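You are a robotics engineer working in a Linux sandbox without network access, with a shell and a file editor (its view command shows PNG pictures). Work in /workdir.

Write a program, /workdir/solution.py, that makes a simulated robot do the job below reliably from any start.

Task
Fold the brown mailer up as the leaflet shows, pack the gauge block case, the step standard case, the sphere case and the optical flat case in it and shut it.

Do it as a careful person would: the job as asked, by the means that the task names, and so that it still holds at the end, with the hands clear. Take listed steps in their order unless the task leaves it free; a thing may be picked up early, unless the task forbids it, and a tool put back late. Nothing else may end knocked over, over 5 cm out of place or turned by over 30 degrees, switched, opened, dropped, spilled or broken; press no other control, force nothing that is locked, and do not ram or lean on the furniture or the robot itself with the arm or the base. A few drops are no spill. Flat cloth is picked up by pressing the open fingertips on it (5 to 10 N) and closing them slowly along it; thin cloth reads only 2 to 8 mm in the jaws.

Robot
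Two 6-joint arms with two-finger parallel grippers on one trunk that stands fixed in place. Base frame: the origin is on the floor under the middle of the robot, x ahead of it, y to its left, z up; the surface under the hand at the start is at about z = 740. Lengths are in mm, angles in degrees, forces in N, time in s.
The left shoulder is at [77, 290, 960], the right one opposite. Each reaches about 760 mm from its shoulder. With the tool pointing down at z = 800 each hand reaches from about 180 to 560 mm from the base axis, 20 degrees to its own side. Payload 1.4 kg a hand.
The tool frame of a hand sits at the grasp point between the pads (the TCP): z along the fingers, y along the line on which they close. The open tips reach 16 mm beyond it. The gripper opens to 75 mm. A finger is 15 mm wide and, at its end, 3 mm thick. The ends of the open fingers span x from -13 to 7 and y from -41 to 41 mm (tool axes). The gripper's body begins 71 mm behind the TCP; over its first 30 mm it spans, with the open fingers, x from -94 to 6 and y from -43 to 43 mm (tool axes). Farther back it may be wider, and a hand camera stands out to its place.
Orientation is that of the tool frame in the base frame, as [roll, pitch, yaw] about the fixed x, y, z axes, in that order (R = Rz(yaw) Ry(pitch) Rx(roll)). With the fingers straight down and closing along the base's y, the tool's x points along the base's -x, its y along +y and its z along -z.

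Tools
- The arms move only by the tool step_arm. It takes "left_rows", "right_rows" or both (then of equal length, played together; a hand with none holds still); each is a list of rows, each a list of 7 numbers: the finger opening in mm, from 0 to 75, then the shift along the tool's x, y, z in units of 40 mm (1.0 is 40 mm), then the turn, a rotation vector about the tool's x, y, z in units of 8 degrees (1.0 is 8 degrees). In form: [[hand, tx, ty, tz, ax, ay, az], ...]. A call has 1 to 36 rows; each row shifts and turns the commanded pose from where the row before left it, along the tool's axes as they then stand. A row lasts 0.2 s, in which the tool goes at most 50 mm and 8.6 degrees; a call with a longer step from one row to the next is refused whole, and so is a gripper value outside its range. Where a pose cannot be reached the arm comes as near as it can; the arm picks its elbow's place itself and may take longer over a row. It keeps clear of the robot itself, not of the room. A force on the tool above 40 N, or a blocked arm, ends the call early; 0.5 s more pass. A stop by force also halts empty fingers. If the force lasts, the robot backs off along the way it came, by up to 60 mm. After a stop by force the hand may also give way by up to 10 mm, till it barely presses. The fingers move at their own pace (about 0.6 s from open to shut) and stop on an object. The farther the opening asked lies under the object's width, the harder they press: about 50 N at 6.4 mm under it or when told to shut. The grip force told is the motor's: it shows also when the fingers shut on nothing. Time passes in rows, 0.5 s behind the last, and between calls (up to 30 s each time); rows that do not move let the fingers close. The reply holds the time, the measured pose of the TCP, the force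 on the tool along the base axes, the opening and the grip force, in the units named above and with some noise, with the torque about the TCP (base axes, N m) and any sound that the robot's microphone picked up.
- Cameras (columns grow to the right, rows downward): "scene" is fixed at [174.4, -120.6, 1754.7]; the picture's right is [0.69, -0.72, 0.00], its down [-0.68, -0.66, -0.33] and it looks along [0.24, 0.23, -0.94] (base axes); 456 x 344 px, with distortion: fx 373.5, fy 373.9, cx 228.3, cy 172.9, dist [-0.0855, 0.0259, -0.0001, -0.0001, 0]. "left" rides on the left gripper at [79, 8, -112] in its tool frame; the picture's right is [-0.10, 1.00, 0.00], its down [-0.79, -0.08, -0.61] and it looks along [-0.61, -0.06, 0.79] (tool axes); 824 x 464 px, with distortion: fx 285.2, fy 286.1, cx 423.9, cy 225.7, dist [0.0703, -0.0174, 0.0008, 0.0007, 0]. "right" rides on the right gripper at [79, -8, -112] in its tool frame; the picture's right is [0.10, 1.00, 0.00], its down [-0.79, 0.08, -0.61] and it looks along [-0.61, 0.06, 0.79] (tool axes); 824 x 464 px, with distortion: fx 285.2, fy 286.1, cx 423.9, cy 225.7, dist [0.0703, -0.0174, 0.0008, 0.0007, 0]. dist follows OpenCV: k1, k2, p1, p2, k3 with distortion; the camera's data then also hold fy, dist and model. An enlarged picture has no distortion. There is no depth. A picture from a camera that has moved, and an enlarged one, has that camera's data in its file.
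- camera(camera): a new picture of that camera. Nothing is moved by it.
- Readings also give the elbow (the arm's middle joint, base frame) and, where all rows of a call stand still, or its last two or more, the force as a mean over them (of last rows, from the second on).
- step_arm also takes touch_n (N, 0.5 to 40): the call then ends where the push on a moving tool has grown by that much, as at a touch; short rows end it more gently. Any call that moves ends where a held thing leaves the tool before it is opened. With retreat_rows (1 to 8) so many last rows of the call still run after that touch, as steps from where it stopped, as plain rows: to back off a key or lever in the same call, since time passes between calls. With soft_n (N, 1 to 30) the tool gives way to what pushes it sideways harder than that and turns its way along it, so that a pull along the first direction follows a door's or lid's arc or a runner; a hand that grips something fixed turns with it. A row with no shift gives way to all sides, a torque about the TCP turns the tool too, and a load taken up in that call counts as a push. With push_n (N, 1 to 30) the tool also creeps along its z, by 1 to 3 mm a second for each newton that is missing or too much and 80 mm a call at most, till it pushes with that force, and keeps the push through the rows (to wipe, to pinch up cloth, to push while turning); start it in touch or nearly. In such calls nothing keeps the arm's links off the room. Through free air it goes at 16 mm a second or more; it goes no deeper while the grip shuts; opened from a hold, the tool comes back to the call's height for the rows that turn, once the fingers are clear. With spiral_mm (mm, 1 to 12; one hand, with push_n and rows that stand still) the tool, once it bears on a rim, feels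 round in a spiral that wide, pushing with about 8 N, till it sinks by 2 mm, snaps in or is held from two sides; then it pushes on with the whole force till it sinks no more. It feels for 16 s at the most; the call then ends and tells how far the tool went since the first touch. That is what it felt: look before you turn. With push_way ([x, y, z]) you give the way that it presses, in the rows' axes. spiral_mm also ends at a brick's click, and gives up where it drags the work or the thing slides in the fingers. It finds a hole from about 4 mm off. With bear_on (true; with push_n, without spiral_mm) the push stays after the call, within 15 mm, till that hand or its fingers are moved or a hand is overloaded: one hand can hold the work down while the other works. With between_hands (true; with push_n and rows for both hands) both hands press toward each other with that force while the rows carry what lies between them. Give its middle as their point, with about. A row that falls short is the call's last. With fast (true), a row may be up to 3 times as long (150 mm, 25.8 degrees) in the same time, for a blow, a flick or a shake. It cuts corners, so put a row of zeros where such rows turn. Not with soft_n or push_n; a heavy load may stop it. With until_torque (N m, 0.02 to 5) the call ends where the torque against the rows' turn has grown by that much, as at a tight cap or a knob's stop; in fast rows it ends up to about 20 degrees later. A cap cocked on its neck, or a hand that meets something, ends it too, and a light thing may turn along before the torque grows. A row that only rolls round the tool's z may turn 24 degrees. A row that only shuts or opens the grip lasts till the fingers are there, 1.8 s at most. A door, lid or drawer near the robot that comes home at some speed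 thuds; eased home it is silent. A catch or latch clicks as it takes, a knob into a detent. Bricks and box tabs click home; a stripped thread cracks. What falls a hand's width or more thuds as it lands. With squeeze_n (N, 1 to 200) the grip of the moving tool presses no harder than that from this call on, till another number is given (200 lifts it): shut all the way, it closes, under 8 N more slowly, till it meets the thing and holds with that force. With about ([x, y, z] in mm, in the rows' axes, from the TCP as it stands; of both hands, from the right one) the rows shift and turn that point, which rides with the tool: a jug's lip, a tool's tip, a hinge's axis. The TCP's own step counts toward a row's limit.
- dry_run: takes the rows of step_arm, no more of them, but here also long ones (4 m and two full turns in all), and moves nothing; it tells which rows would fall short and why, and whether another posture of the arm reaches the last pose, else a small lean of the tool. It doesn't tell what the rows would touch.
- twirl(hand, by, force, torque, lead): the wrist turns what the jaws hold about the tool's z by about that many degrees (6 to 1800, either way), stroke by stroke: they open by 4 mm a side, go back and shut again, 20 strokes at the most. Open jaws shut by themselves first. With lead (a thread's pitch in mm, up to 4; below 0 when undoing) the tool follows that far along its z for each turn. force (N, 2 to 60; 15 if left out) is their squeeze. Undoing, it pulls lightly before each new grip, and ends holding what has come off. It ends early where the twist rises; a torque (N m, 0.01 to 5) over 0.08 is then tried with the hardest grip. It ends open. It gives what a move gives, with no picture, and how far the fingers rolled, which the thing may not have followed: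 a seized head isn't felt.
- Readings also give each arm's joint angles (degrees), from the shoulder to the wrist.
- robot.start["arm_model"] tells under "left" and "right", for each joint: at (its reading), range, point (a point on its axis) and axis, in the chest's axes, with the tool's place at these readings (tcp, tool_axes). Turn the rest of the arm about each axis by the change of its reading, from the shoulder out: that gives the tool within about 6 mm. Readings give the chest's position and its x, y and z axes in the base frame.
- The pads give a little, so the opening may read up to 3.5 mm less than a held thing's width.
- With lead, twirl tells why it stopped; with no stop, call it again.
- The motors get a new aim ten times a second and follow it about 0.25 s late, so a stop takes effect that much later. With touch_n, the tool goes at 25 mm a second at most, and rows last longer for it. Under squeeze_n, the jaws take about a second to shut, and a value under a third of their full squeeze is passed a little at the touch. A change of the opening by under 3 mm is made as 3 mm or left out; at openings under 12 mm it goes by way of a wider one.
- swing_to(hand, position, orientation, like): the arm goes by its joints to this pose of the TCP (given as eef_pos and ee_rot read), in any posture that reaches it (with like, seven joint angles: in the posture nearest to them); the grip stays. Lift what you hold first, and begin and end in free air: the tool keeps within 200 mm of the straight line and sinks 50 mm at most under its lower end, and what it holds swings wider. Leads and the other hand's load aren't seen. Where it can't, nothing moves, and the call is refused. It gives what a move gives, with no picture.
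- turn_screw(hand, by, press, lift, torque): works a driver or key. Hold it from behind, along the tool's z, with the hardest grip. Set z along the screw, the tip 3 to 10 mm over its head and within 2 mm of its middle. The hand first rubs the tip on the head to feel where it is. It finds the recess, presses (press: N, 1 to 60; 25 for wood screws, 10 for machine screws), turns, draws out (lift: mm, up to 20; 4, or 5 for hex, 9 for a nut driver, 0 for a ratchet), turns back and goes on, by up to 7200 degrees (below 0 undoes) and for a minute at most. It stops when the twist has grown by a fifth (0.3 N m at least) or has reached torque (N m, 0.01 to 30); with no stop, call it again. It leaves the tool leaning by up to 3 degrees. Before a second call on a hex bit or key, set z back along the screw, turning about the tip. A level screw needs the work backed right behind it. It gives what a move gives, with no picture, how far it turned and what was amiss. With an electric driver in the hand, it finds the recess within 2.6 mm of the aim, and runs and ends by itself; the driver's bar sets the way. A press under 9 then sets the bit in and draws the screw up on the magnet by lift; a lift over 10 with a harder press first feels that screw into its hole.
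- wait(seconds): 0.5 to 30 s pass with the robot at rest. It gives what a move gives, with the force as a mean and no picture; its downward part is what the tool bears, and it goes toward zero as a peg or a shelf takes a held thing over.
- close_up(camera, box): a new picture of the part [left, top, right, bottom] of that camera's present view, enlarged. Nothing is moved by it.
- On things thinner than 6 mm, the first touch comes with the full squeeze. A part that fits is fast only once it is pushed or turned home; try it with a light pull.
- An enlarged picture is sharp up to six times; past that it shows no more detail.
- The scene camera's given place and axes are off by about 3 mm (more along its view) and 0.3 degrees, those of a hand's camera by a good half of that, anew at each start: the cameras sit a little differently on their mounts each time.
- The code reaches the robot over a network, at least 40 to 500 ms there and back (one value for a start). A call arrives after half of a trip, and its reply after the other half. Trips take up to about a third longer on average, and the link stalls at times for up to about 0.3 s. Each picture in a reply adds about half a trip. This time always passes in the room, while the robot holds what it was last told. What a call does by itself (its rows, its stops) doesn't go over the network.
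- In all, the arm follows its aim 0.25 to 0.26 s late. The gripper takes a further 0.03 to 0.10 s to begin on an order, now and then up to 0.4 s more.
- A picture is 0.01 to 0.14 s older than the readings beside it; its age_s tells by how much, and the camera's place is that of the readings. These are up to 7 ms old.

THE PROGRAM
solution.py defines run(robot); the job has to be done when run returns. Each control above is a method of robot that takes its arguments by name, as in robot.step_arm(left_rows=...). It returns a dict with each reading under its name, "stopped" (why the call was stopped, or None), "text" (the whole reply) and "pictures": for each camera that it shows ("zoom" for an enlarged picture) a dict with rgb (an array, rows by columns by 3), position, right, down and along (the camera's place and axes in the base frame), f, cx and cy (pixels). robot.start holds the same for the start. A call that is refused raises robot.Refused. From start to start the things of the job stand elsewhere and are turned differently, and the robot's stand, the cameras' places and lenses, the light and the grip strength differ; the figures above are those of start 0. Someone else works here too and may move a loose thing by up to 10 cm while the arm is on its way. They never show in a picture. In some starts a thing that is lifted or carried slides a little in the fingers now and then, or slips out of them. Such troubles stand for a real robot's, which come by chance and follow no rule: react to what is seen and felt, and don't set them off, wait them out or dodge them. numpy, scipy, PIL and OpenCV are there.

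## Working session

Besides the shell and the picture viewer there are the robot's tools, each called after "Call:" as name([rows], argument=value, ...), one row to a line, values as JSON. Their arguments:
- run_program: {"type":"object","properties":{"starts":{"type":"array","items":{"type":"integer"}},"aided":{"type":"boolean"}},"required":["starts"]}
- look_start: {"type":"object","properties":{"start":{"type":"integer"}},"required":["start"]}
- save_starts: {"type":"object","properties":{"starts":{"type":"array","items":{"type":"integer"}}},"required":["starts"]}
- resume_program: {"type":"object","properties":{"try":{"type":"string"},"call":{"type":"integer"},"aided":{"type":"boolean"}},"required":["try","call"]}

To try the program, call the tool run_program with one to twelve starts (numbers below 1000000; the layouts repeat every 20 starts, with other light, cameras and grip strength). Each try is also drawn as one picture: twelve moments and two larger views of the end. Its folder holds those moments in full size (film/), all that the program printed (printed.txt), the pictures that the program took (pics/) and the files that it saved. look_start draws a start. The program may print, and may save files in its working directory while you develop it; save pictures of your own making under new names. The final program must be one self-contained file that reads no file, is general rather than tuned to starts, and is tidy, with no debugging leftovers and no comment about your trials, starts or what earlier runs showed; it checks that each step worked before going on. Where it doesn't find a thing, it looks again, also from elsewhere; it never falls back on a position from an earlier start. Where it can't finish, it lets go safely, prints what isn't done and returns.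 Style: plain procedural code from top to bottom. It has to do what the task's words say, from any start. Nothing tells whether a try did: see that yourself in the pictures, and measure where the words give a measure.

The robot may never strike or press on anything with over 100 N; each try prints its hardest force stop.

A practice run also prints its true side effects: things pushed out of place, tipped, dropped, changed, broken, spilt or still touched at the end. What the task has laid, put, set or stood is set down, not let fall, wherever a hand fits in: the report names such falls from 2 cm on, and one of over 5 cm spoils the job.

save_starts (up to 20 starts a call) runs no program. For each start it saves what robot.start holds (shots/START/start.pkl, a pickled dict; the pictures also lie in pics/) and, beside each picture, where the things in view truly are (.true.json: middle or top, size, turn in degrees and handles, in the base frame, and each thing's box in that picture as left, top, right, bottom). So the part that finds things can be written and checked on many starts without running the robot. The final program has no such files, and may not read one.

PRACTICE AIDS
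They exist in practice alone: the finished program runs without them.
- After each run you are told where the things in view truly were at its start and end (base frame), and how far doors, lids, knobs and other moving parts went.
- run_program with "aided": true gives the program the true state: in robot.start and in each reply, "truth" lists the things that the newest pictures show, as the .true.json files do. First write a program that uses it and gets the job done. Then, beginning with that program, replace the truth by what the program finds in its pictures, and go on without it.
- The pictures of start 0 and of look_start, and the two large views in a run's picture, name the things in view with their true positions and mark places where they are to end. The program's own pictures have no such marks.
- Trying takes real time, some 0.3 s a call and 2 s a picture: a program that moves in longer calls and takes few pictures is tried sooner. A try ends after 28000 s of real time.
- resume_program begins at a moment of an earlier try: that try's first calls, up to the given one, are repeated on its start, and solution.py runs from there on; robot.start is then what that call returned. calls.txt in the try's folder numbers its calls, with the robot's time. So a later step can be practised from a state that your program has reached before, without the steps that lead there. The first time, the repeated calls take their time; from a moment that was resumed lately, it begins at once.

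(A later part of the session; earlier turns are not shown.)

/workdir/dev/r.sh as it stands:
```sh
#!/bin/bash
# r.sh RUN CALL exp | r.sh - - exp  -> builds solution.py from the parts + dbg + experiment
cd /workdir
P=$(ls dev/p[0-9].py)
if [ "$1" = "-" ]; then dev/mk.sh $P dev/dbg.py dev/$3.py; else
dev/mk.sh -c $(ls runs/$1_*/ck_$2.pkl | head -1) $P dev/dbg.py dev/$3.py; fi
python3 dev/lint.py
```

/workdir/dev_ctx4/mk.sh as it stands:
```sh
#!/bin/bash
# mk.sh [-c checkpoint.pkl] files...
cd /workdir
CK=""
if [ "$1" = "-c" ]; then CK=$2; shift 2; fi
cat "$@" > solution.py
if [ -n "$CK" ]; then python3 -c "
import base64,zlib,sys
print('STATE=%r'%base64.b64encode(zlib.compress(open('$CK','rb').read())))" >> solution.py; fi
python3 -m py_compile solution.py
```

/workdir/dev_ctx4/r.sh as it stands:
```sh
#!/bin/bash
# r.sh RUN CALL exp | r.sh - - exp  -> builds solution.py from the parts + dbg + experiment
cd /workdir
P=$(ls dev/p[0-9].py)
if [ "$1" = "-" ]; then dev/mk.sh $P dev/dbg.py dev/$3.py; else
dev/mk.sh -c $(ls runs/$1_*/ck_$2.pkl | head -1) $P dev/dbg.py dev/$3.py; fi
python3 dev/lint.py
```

View /workdir/pics/leaflet.png

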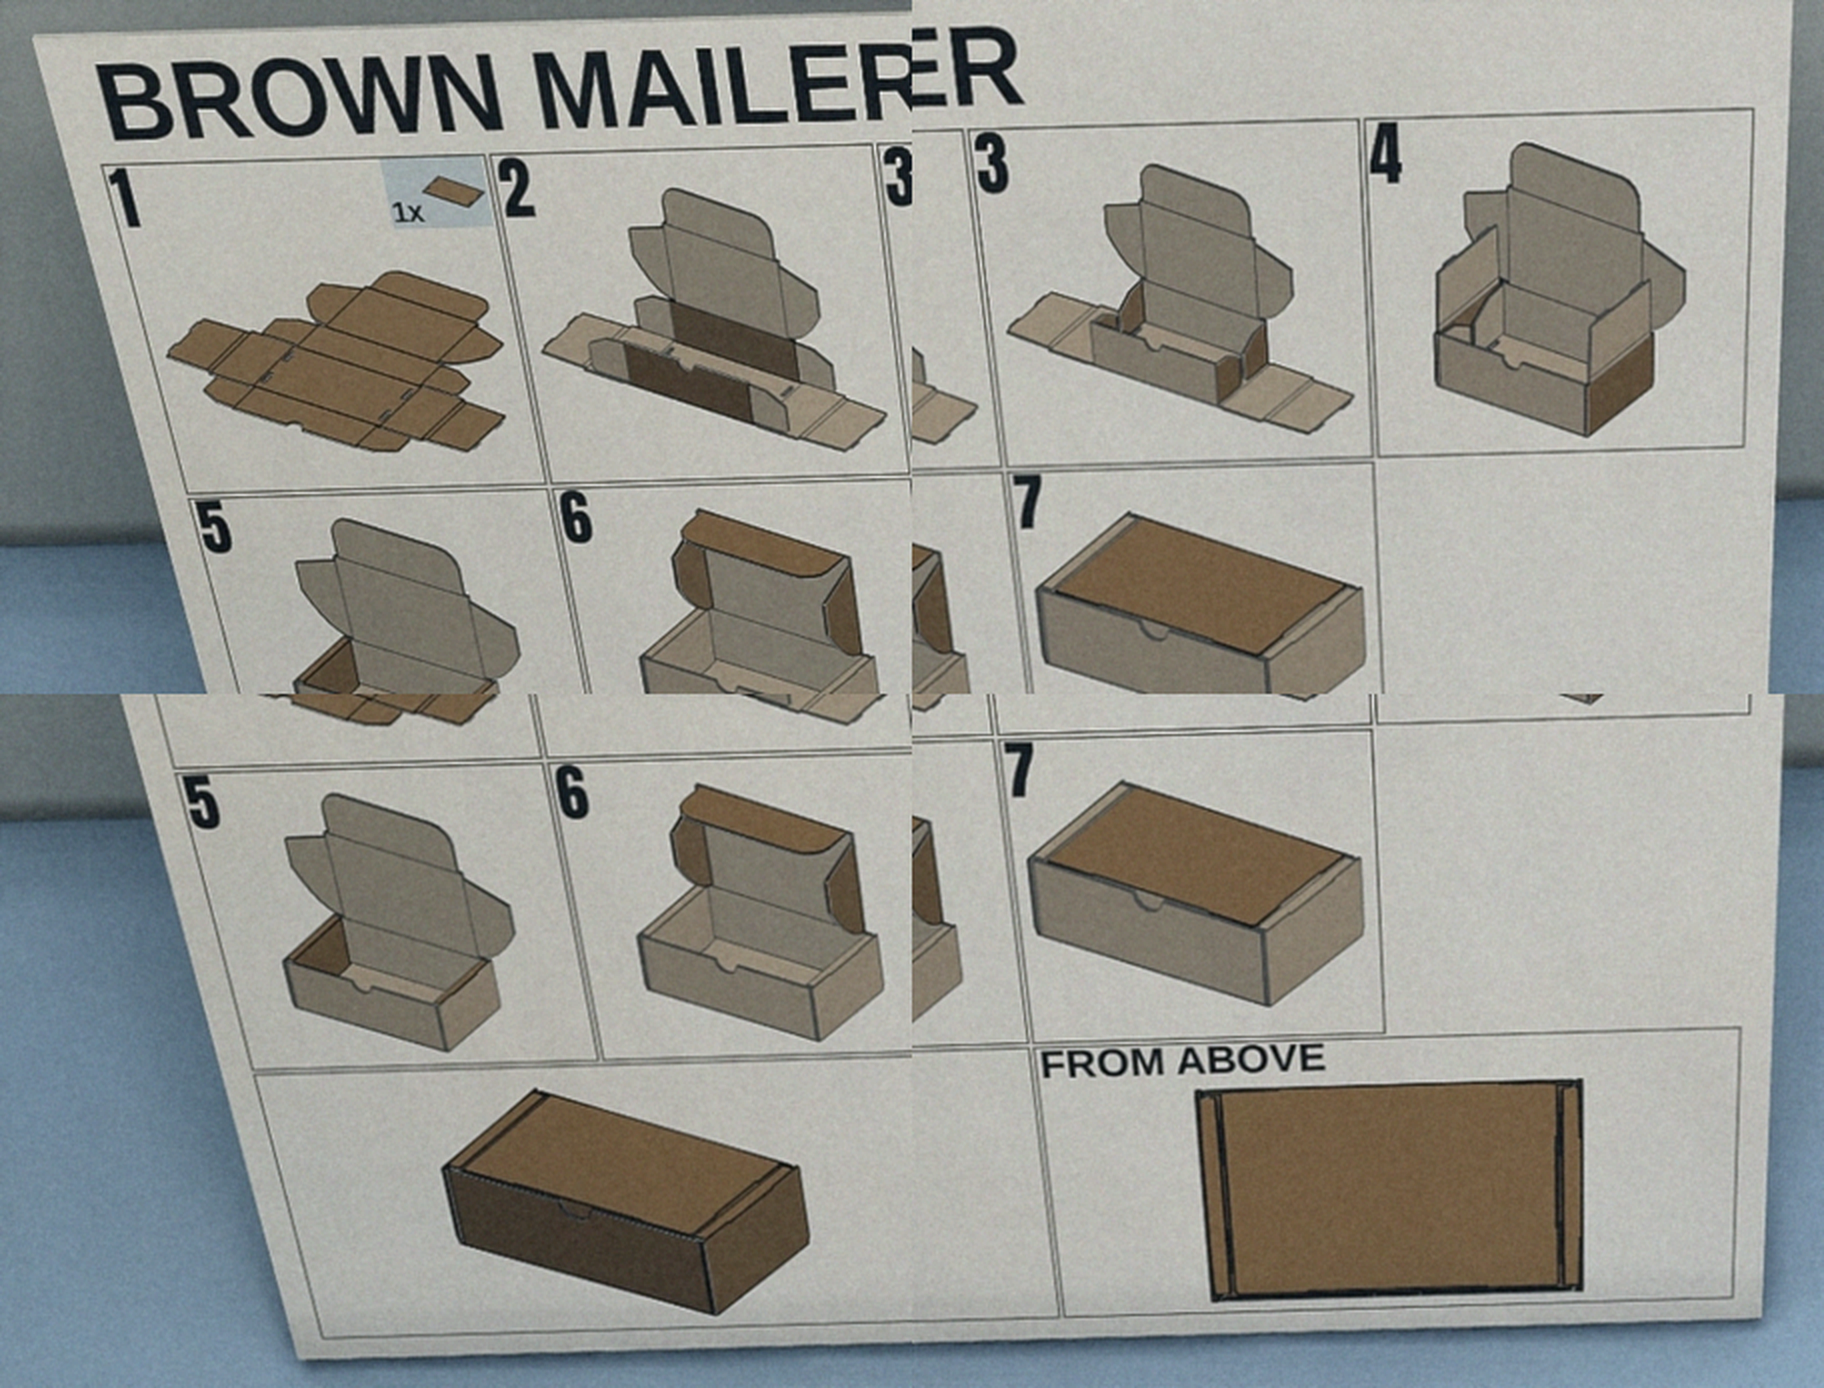

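```bash
cd /workdir; dev/r.sh - - all
```

```text
built 1577 lines
```

Call:
run_program(starts=[0], aided=true)

```text
start 0: the program ran to its end; ended at 953 s after 461 calls; force stops 2, the hardest at 42 N; side effects: pr hood was pushed out of place; picture: runs/065_start0/film.png
truly, at the start (base frame, mm): brown mailer middle [403.0, 18.0, 741.0], turned -92.0 degrees; gauge block case middle [297.0, 298.0, 750.0], turned -86.0 degrees; brown mailer inside top [407.0, 18.0, 743.0], turned -92.0 degrees; step standard case middle [411.0, 315.0, 749.0], turned 153.0 degrees; sphere case middle [566.0, -237.0, 752.0], turned 96.0 degrees; optical flat case middle [372.0, -298.0, 749.0], turned -82.0 degrees; brown mailer right front ear middle [317.0, -87.0, 741.0], turned to -0.0 degrees (shut 90.0, open 0.0); brown mailer right wall top middle [397.0, -132.0, 741.0], turned to 0.0 degrees (shut 90.0, open 0.0); brown mailer right inner wall middle [395.0, -163.0, 741.0], turned to 0.0 degrees (shut 90.0, open 0.0); brown mailer right outer wall middle [398.0, -99.0, 741.0], turned to -0.0 degrees (shut 90.0, open 0.0); brown mailer left front ear middle [326.0, 130.0, 741.0], turned to -0.0 degrees (shut 90.0, open 0.0); brown mailer front wall middle [321.0, 22.0, 741.0], turned to 0.0 degrees (shut 90.0, open 0.0); brown mailer left outer wall middle [408.0, 136.0, 741.0], turned to -0.0 degrees (shut 90.0, open 0.0); brown mailer left wall top middle [410.0, 168.0, 741.0], turned to 0.0 degrees (shut 90.0, open 0.0); brown mailer left inner wall middle [411.0, 200.0, 741.0], turned to 0.0 degrees (shut 90.0, open 0.0); brown mailer right back ear middle [480.0, -94.0, 741.0], turned to 0.0 degrees (shut 90.0, open 0.0)
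truly, at the end (base frame, mm): brown mailer middle [410.0, 11.0, 742.0], turned -89.0 degrees; gauge block case middle [577.0, 287.0, 750.0], turned -90.0 degrees; brown mailer inside top [414.0, 11.0, 743.0], turned -89.0 degrees; step standard case middle [477.0, 385.0, 749.0], turned 90.0 degrees; sphere case middle [577.0, -335.0, 752.0], turned 90.0 degrees; optical flat case middle [556.0, -402.0, 749.0], turned -89.0 degrees; brown mailer right inner wall middle [412.0, -83.0, 801.0], turned to 65.3 degrees (shut 90.0, open 0.0); brown mailer right wall top middle [413.0, -112.0, 791.0], turned to 47.5 degrees (shut 90.0, open 0.0); brown mailer right lid wing middle [470.0, -76.0, 854.0], turned to 55.7 degrees (shut 90.0, open 0.0); brown mailer right front ear middle [376.0, -77.0, 773.0], turned to 84.8 degrees (shut 90.0, open 0.0); brown mailer lid middle [485.0, 13.0, 850.0], turned to 0.3 degrees (shut 90.0, open 0.0); brown mailer right outer wall middle [412.0, -95.0, 765.0], turned to 52.7 degrees (shut 90.0, open 0.0); brown mailer left front ear middle [372.0, 94.0, 773.0], turned to 93.1 degrees (shut 90.0, open 0.0); brown mailer front wall middle [351.0, 10.0, 770.0], turned to 78.9 degrees (shut 90.0, open 0.0); brown mailer right back ear middle [449.0, -78.0, 773.0], turned to 78.3 degrees (shut 90.0, open 0.0); brown mailer left lid wing middle [483.0, 111.0, 851.0], turned to 0.1 degrees (shut 90.0, open 0.0)
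truly, parts that move: brown mailer right front ear turns from 90 (shut) to 0 (open) degrees: -0 at the start, -4.3 to 155.4 on the way, 84.8 at the end; brown mailer right wall top turns from 90 (shut) to 0 (open) degrees: 0 at the start, -0.4 to 90.3 on the way, 47.5 at the end; brown mailer right inner wall turns from 90 (shut) to 0 (open) degrees: 0 at the start, 0 to 112.9 on the way, 65.3 at the end; brown mailer right outer wall turns from 90 (shut) to 0 (open) degrees: -0 at the start, -0.3 to 94.4 on the way, 52.7 at the end; brown mailer left front ear turns from 90 (shut) to 0 (open) degrees: -0 at the start, -3.5 to 156.7 on the way, 93.1 at the end; brown mailer front wall turns from 90 (shut) to 0 (open) degrees: 0 at the start, 0 to 137.3 on the way, 78.9 at the end; brown mailer left outer wall turns from 90 (shut) to 0 (open) degrees: -0 at the start, -0.1 to 2.7 on the way, -0 at the end; brown mailer left wall top turns from 90 (shut) to 0 (open) degrees: 0 at the start, -0.2 to 2.9 on the way, 0.7 at the end
 STOPPED 440 stopped in row 6 (right hand): the held thing left the tool; the commanded pose is now the measured one
 STOPPED 451 stopped in row 10 (right hand): the force on the tool passed its limit at 42 N (the readings are from after th
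 STOPPED 457 stopped in row 11 (right hand): the force on the tool passed its limit at 42 N (the readings are from after th
FAILED 461 the right side wall did not lock 0@0 1@50 2@164 3@239 4@287 5@347 6@411
```

```bash
cd /workdir; cut -c1-230 runs/065_start0/log.txt | head -150
```

```text
===== 0 finding the mailer call 0
#1 find_blank l(302,302,970) e(2,2,1) F(-0,0,-1) o0.0 r(300,-302,968) e(-0,-2,-1) F(0,-1,1) o0.0 M(403,18,1,-2) ga(297,298,10,4) op(372,-298,9,8) sp(566,-237,12,-174) st(411,315,9,-117)
#4 FIT (400.7,18.6,-2.5) true(403,18,-2) dis 0.058 0.2s
CALIB [0.2 0.2 0.6 0.3 1.1 0.7 0.6 0.6 1.  0.3 1.1] e [ 0.1  0.4 -0.  -2.   0.1  0.2  2.3 -0.  -1.9 -0.1 -0.2 -0.   3.3 -0.9 -5.8  0.1  1.7 -0.1] seat [0.3 1.4]
CALIB [0.9 0.4 1.1 0.3 1.4 0.9 0.3 0.9 0.6 1.2] e [ 0.8 -0.4  0.2 -1.8  2.1 -2.   0.7 -0.2 -2.3  0.  -0.3 -0.4  5.  -4.9 -2.7 -0.3  1.1  0.1] seat [ 0.9 -2. ]
#49 find_blank l(-114,275,232) e(-1,-2,3) F(-1,0,-1) o0.0 
#50 FIT (400.7,19.2,-2.3) true(403,18,-2) dis 0.002 0.2s
===== 1 making room call 50
#51 view_table l(-122,215,226) e(-1,-1,-3) F(1,0,1) o0.0 r(-100,-263,229) e(0,0,-0) F(-0,1,-0) o0.0 
#54 view_table l(-12,313,226) e(-1,1,-3) F(0,-0,1) o0.0 r(16,-351,228) e(-1,-2,-1) F(2,-1,1) o0.0 
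#57 pick_case l(-12,284,101) e(-2,-2,0) F(0,-1,0) o74.6 
#58 CASE step s pick_case [408.8 315.  740. ] 63 tilt 0 q 0.72 ([411.0, 315.0, 749.0], 243.0, 0)
#59 pick_case l(-6,298,32) e(-2,1,1) F(1,-0,-0) o67.5 st(433,362,9,-122)
#61 pick_case l(0,300,8) e(3,-1,1) F(-0,1,-0) o67.5 
#64 pick_case grip l 0.0 
#65 pick_case grip l 68.4 
#66 pick_case l(-8,289,149) e(2,3,-2) F(-1,1,0) o68.4 
#67 view_table l(-119,216,230) e(2,-0,1) F(-0,0,1) o0.0 r(-97,-263,229) e(3,-0,-0) F(0,1,0) o0.0 
#70 view_table l(-12,310,229) e(-1,-2,-1) F(0,-0,1) o0.0 r(18,-347,228) e(1,1,-2) F(-0,0,0) o0.0 
#73 pick_case l(8,334,99) e(-1,-1,-1) F(-0,0,-0) o75.0 
#74 CASE step s pick_case [430.  362.8 740. ] 58 tilt 0 q 0.71 ([433.0, 362.0, 749.0], 238.0, 0)
#75 pick_case l(14,348,31) e(-1,2,-1) F(-0,-0,-0) o68.0 
#77 pick_case l(20,347,8) e(3,-3,1) F(1,-1,-0) o68.0 
#80 pick_case grip l 49.1 st(431,363,9,-123)
#81 put_case l(18,349,48) e(1,-1,1) F(3,1,0) o49.1 st(431,364,50,-122)
#82 put_case l(70,371,49) e(2,2,1) F(-2,-0,0) o49.1 st(483,388,50,-180)
#83 put_case l(67,371,47) e(-1,1,-1) F(-0,0,1) o49.1 st(480,387,48,-180 t1)
#84 CASE step s put_case [480.3 386.1 774.6] 0 tilt 6 q 0.90 ([480.0, 387.0, 788.0], 180.0, 1)
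#85 put_case l(66,369,55) e(0,-0,3) F(-3,-1,1) o49.1 st(479,385,56,-180 t5)
#87 put_case l(66,370,23) e(0,0,0) F(-0,-0,-1) o49.1 st(479,385,24,-180 t5)
#88 put_case l(65,370,9) e(-1,0,-3) F(2,1,-2) o49.1 st(478,385,11,-180 t5)
#89 put_case l(65,369,9) e(-0,-0,-3) F(0,1,-3) o49.1 
#90 put_case grip l 58.1 st(477,385,9,-180)
#91 put_case l(66,370,42) e(1,0,-1) F(-1,-1,1) o58.1 
#92 put_case l(65,369,121) e(-0,-0,-1) F(0,0,1) o58.1 
#93 pick_case r(134,-256,90) e(-2,-0,-4) F(0,0,-1) o75.0 
#94 CASE sphere pick_case [ 563.1 -235.4  740. ] 7 tilt 0 q 0.81 ([566.0, -237.0, 752.0], 186.0, 0)
#95 pick_case r(162,-249,30) e(-2,-1,-1) F(3,0,-0) o53.9 
#97 pick_case r(177,-245,9) e(2,1,1) F(-0,-0,-0) o53.9 
#100 pick_case grip r 35.2 
#101 put_case r(173,-249,46) e(-2,-3,-3) F(3,-1,2) o35.2 sp(564,-239,49,-173)
#102 put_case r(194,-342,50) e(-2,1,1) F(0,-0,0) o35.2 sp(581,-333,53,-179)
#103 put_case r(193,-341,49) e(-2,2,1) F(3,1,0) o35.2 
#104 CASE sphere put_case [ 579.7 -328.3  778.4] 0 tilt 8 q 0.63 ([581.0, -333.0, 793.0], 181.0, 0)
#105 put_case r(191,-343,51) e(-1,-0,0) F(-3,1,0) o35.2 sp(579,-333,54,-179 t7)
#106 put_case r(189,-341,21) e(-3,2,0) F(-3,0,0) o35.2 sp(577,-332,24,-179 t7)
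#108 put_case r(191,-345,10) e(-1,-2,-0) F(1,1,-3) o35.2 sp(578,-335,14,-180 t7)
#109 put_case r(192,-345,10) e(-1,-2,-0) F(1,0,0) o35.2 
#110 put_case grip r 44.2 sp(577,-335,12,-180)
#111 put_case r(195,-346,43) e(3,-3,3) F(-4,1,1) o44.2 
#112 put_case r(193,-344,123) e(1,-1,2) F(4,-0,0) o44.2 
#113 pick_case l(-115,265,100) e(3,2,-0) F(-1,-0,1) o75.0 
#114 CASE gauge  pick_case [294.6 298.5 740. ] 4 tilt 0 q 0.74 ([297.0, 298.0, 750.0], 4.0, 0)
#115 pick_case l(-117,275,33) e(2,-1,2) F(-1,1,-1) o53.9 
#119 pick_case l(-119,281,7) e(-1,1,-0) F(-0,0,0) o53.9 
#120 pick_case grip l 35.6 ga(295,298,10,5)
#121 put_case l(-120,281,47) e(-1,1,0) F(0,-1,2) o35.6 ga(294,299,50,5)
#122 put_case l(158,287,34) e(-10,2,-13) F(1,0,0) o35.6 ga(592,292,57,1 t2)
#123 put_case l(160,286,29) e(-8,1,-17) F(-3,-0,3) o35.6 ga(592,292,52,1 t3)
#124 CASE gauge  put_case [571.9 291.3 759.4] 0 tilt 5 q 0.78 ([583.0, 292.0, 783.0], 1.0, 1)
#125 put_case l(173,287,58) e(5,3,8) F(-0,-0,1) o35.6 ga(578,292,49,0 t5)
#129 put_case l(166,285,20) e(-1,0,-1) F(1,-1,0) o35.6 ga(565,289,13,0 t5)
#133 put_case l(171,284,13) e(3,-1,2) F(-1,-0,-2) o35.6 ga(580,288,12,0 t4)
#134 put_case l(169,284,12) e(1,-1,1) F(2,-0,1) o35.6 ga(577,288,12,0 t4)
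#135 put_case grip l 44.7 ga(577,287,10,0)
#136 put_case l(169,284,38) e(1,-1,-3) F(-0,0,1) o44.7 
#137 put_case l(179,284,129) e(11,-1,9) F(-3,-0,-1) o44.7 
#138 pick_case r(-29,-319,101) e(1,-1,0) F(-0,-1,-1) o75.0 
#139 CASE optica pick_case [ 371.7 -295.5  740. ] 7 tilt 0 q 0.88 ([372.0, -298.0, 749.0], 8.0, 0)
#140 pick_case r(-12,-316,31) e(3,-1,-0) F(-1,-0,0) o60.1 
#144 pick_case r(-9,-315,8) e(2,-1,1) F(0,-1,-0) o60.1 
#145 pick_case grip r 41.1 
#146 put_case r(-13,-314,46) e(-2,-0,-1) F(-0,-0,2) o41.1 op(369,-298,48,8)
#147 put_case r(178,-411,44) e(-4,1,-2) F(3,-0,-0) o41.1 op(572,-403,62,1 t2)
#148 put_case r(182,-411,37) e(-0,1,-9) F(-3,0,-0) o41.1 op(571,-403,52,1 t2)
#149 CASE optica put_case [ 561.2 -399.3  764.5] 0 tilt 4 q 0.84 ([563.0, -401.0, 784.0], 1.0, 1)
#150 put_case r(188,-414,64) e(8,-2,11) F(-3,-0,0) o41.1 op(545,-400,50,1 t3)
#154 put_case r(180,-413,24) e(0,-2,1) F(4,-1,0) o41.1 op(558,-403,26,1 t3)
#157 put_case r(179,-411,8) e(-1,1,-4) F(1,-0,-2) o41.1 op(556,-402,10,1 t3)
#158 put_case r(179,-411,8) e(-1,1,-4) F(0,-0,-2) o41.1 
#159 put_case grip r 50.2 op(556,-402,9,1)
#160 put_case r(180,-412,41) e(0,-0,-2) F(2,-1,1) o50.2 
#161 put_case r(178,-411,120) e(-2,1,-3) F(-2,-1,0) o50.2 
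#162 survey l(-37,214,207) e(2,1,2) F(0,0,-0) o0.0 r(-20,-218,204) e(1,-1,-1) F(0,0,1) o0.0 
#164 FIT (399.6,18.4,-2.5) true(403,18,-2) dis 0.001 0.3s
===== 2 bringing the mailer into reach call 164
#165 hold r(1,-174,14) e(1,2,-2) F(0,-1,-1) o70.4 
#169 hold r(-1,-179,4) e(-1,1,1) F(-2,1,-3) o70.4 
#170 hold r(0,-181,4) e(0,-1,1) F(-0,-0,-10) o70.4 
#171 drag r(-47,-218,4) e(11,5,1) F(-1,-1,-8) o70.2 M(371,-13,2,-5)
#172 lift r(-8,-184,103) e(1,3,-0) F(-1,1,1) o70.4 
#173 survey l(-29,215,206) e(1,-0,1) F(-0,-0,0) o0.0 r(-36,-217,205) e(-1,-1,0) F(1,-1,-0) o0.0 
#175 FIT (366.7,-13.2,-5.5) true(370,-13,-5) dis 0.001 0.4s
#176 hold r(1,-180,16) e(1,0,2) F(1,0,-0) o70.0 
#177 hold r(-1,-180,3) e(-1,-0,0) F(2,0,-4) o70.0 
#178 hold r(0,-181,4) e(0,-1,1) F(0,-1,-13) o70.0 
#179 drag r(-5,-183,4) e(6,3,1) F(-2,-1,-6) o70.0 M(357,-15,2,-2)
#180 lift r(-2,-180,104) e(-1,0,1) F(-0,-1,-0) o70.0 
#181 survey l(-29,215,205) e(1,0,0) F(-1,-1,0) o0.0 r(-36,-218,206) e(-1,-2,2) F(-1,-0,-0) o0.0 
#183 FIT (352.1,-15.3,-2.7) true(356,-15,-3) dis 0.001 0.2s
#184 hold l(-1,177,20) e(-1,2,4) F(0,0,-1) o70.4 
#186 hold l(1,179,3) e(1,-1,-0) F(1,0,-3) o70.2 
#187 hold l(2,180,3) e(2,0,0) F(-1,-1,-11) o70.2 
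#188 drag l(-15,177,4) e(10,-0,1) F(-2,-1,-10) o70.2 M(350,-17,2,0)
#189 lift l(-1,181,102) e(3,1,-1) F(-0,-0,1) o70.4 
#190 survey l(-32,215,204) e(2,-1,-0) F(0,1,-0) o0.0 r(-35,-218,206) e(-0,-2,2) F(0,0,1) o0.0 
#192 FIT (345.5,-16.4,0.6) true(350,-17,1) dis 0.001 0.3s
#193 find_blank l(-42,318,230) e(6,2,1) F(0,0,-0) o0.0 r(-53,-283,229) e(-0,-0,0) F(0,0,-0) o0.0 
CALIB [0.5 0.3 0.6 0.3 0.9 0.4 0.7 1.  0.2 1. ] e [ 0.1  0.3 -0.1 -1.9  0.   0.1  1.9  0.2 -1.7 -0.1 -0.1 -0.1  4.5 -1.2 -5.4  0.2  1.9 -0.2] seat [-0.3  1.1]
CALIB [0.6 1.  0.8 0.4 0.9 0.9 0.7 1.  0.6 0.7 1.6] e [ 0.8 -0.1  0.2 -2.1  2.1 -1.9  0.8  0.1 -2.1  0.  -0.3 -0.5  7.  -4.6 -4.9 -0.3  1.2  0.2] seat [ 0.7 -1.7]
#238 find_blank l(-46,318,230) e(2,2,1) F(-0,-1,0) o0.0 
#239 FIT (343.5,-17.3,0.4) true(350,-17,1) dis 0.002 0.2s
===== 3 the back wall call 239
#240 hold r(78,-70,11) e(1,-0,-3) F(-0,0,1) o0.0 
#243 hold r(77,-70,5) e(0,-0,2) F(-1,-1,-2) o0.0 
#244 hold r(79,-71,5) e(2,-1,2) F(1,-1,-22) o0.0 
#245 pry l(76,105,53) e(4,-0,1) F(-1,-0,-0) o74.8 
#246 GLANCE (1.3,-2.2,-0.0) True
#247 pry l(76,103,19) e(4,-0,2) F(0,0,-1) o74.8 
#251 pry l(78,139,2) e(1,-1,2) F(-1,1,-6) o74.6 
#252 pry l(77,122,37) e(-0,9,-4) F(2,-5,-3) o75.0 Lbaear=43
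#254 start_wall l(75,154,58) e(-2,4,-2) F(-4,0,0) o74.8 Lbaear=21
#255 grip_ear l(76,176,1) e(-3,1,-2) F(2,1,-1) o35.6 
#259 grip_ear l(79,134,-2) e(-0,4,-1) F(-1,-1,0) o35.9 Lbaear=29
#260 grip_ear grip l 2.2 Lbaear=51
#261 lift r(77,-68,104) e(1,-0,1) F(0,-1,-0) o0.0 
#262 start_wall r(-40,-203,133) e(2,1,4) F(-2,-0,0) o0.0 
#263 start_wall l(49,82,-2) e(-1,2,-2) F(0,-0,-6) o2.2 back=53
#265 start_wall l(50,82,-0) e(0,2,-0) F(2,-1,-2) o2.2 back=30 M(350,-19,1,0) Lbaear=42
#266 let_go_ear l(50,79,2) e(0,-1,2) F(1,-0,2) o2.2 M(351,-22,3,1 t1) Lbaear=41
#267 let_go_ear grip l 30.1 back=26 Lbaear=29
#268 let_go_ear l(-49,216,94) e(0,1,0) F(2,-0,1) o30.1 M(351,-22,1,1)
#269 survey l(-53,219,173) e(2,0,-1) F(1,0,-0) o0.0 r(-37,-215,206) e(-0,1,2) F(0,-1,-0) o0.0 
#271 FIT (344.0,-21.5,1.5) true(351,-22,1) dis 0.003 back=25~0 Lbaear=28~1[28] 0.6s
#272 swing_wall l(-47,216,95) e(3,1,1) F(2,0,0) o0.0 r(-40,-204,132) e(1,0,3) F(-0,1,-1) o0.0 
#273 grip_ear l(45,140,21) e(-1,1,3) F(3,0,-0) o36.1 
#277 grip_ear l(45,94,11) e(-0,-0,1) F(1,1,-0) o36.1 
#278 grip_ear grip l 2.2 M(351,-25,3,2 t1) Lbaear=34
#279 swing_wall l(45,84,-3) e(-5,4,-3) F(-2,-0,-12) o2.2 back=138 M(338,-21,2,2) Lbaear=-11
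#281 swing_wall l(43,83,-4) e(-7,3,-4) F(-0,-1,-2) o2.2 back=90 Lbaear=-0
#282 let_go_ear l(44,81,-2) e(-6,1,-2) F(0,-0,0) o2.2 M(338,-23,4,1 t2)
#283 let_go_ear grip l 30.1 back=81 M(338,-23,2,1)
#284 let_go_ear l(-45,200,83) e(-0,-1,-0) F(-1,-1,1) o30.1 
#285 survey l(-37,215,157) e(2,-1,-3) F(1,-0,1) o0.0 r(-42,-215,206) e(-1,1,1) F(1,-0,1) o0.0 
#287 FIT (332.8,-22.7,0.6) true(338,-23,1) dis 0.001 back=81~0 Lbaear=0~1[0] 0.7s
===== 4 the front wall call 287
#288 hold l(-6,175,-31) e(-2,-1,1) F(1,0,-1) o70.4 
#289 hold l(-1,180,2) e(-1,-0,-1) F(1,0,-2) o70.4 
#290 hold l(-1,179,3) e(-1,-1,-0) F(0,-0,-10) o70.4 
#291 drag l(95,164,6) e(-12,-1,3) F(4,-0,-12) o70.0 back=75 M(402,-34,2,-7)
```

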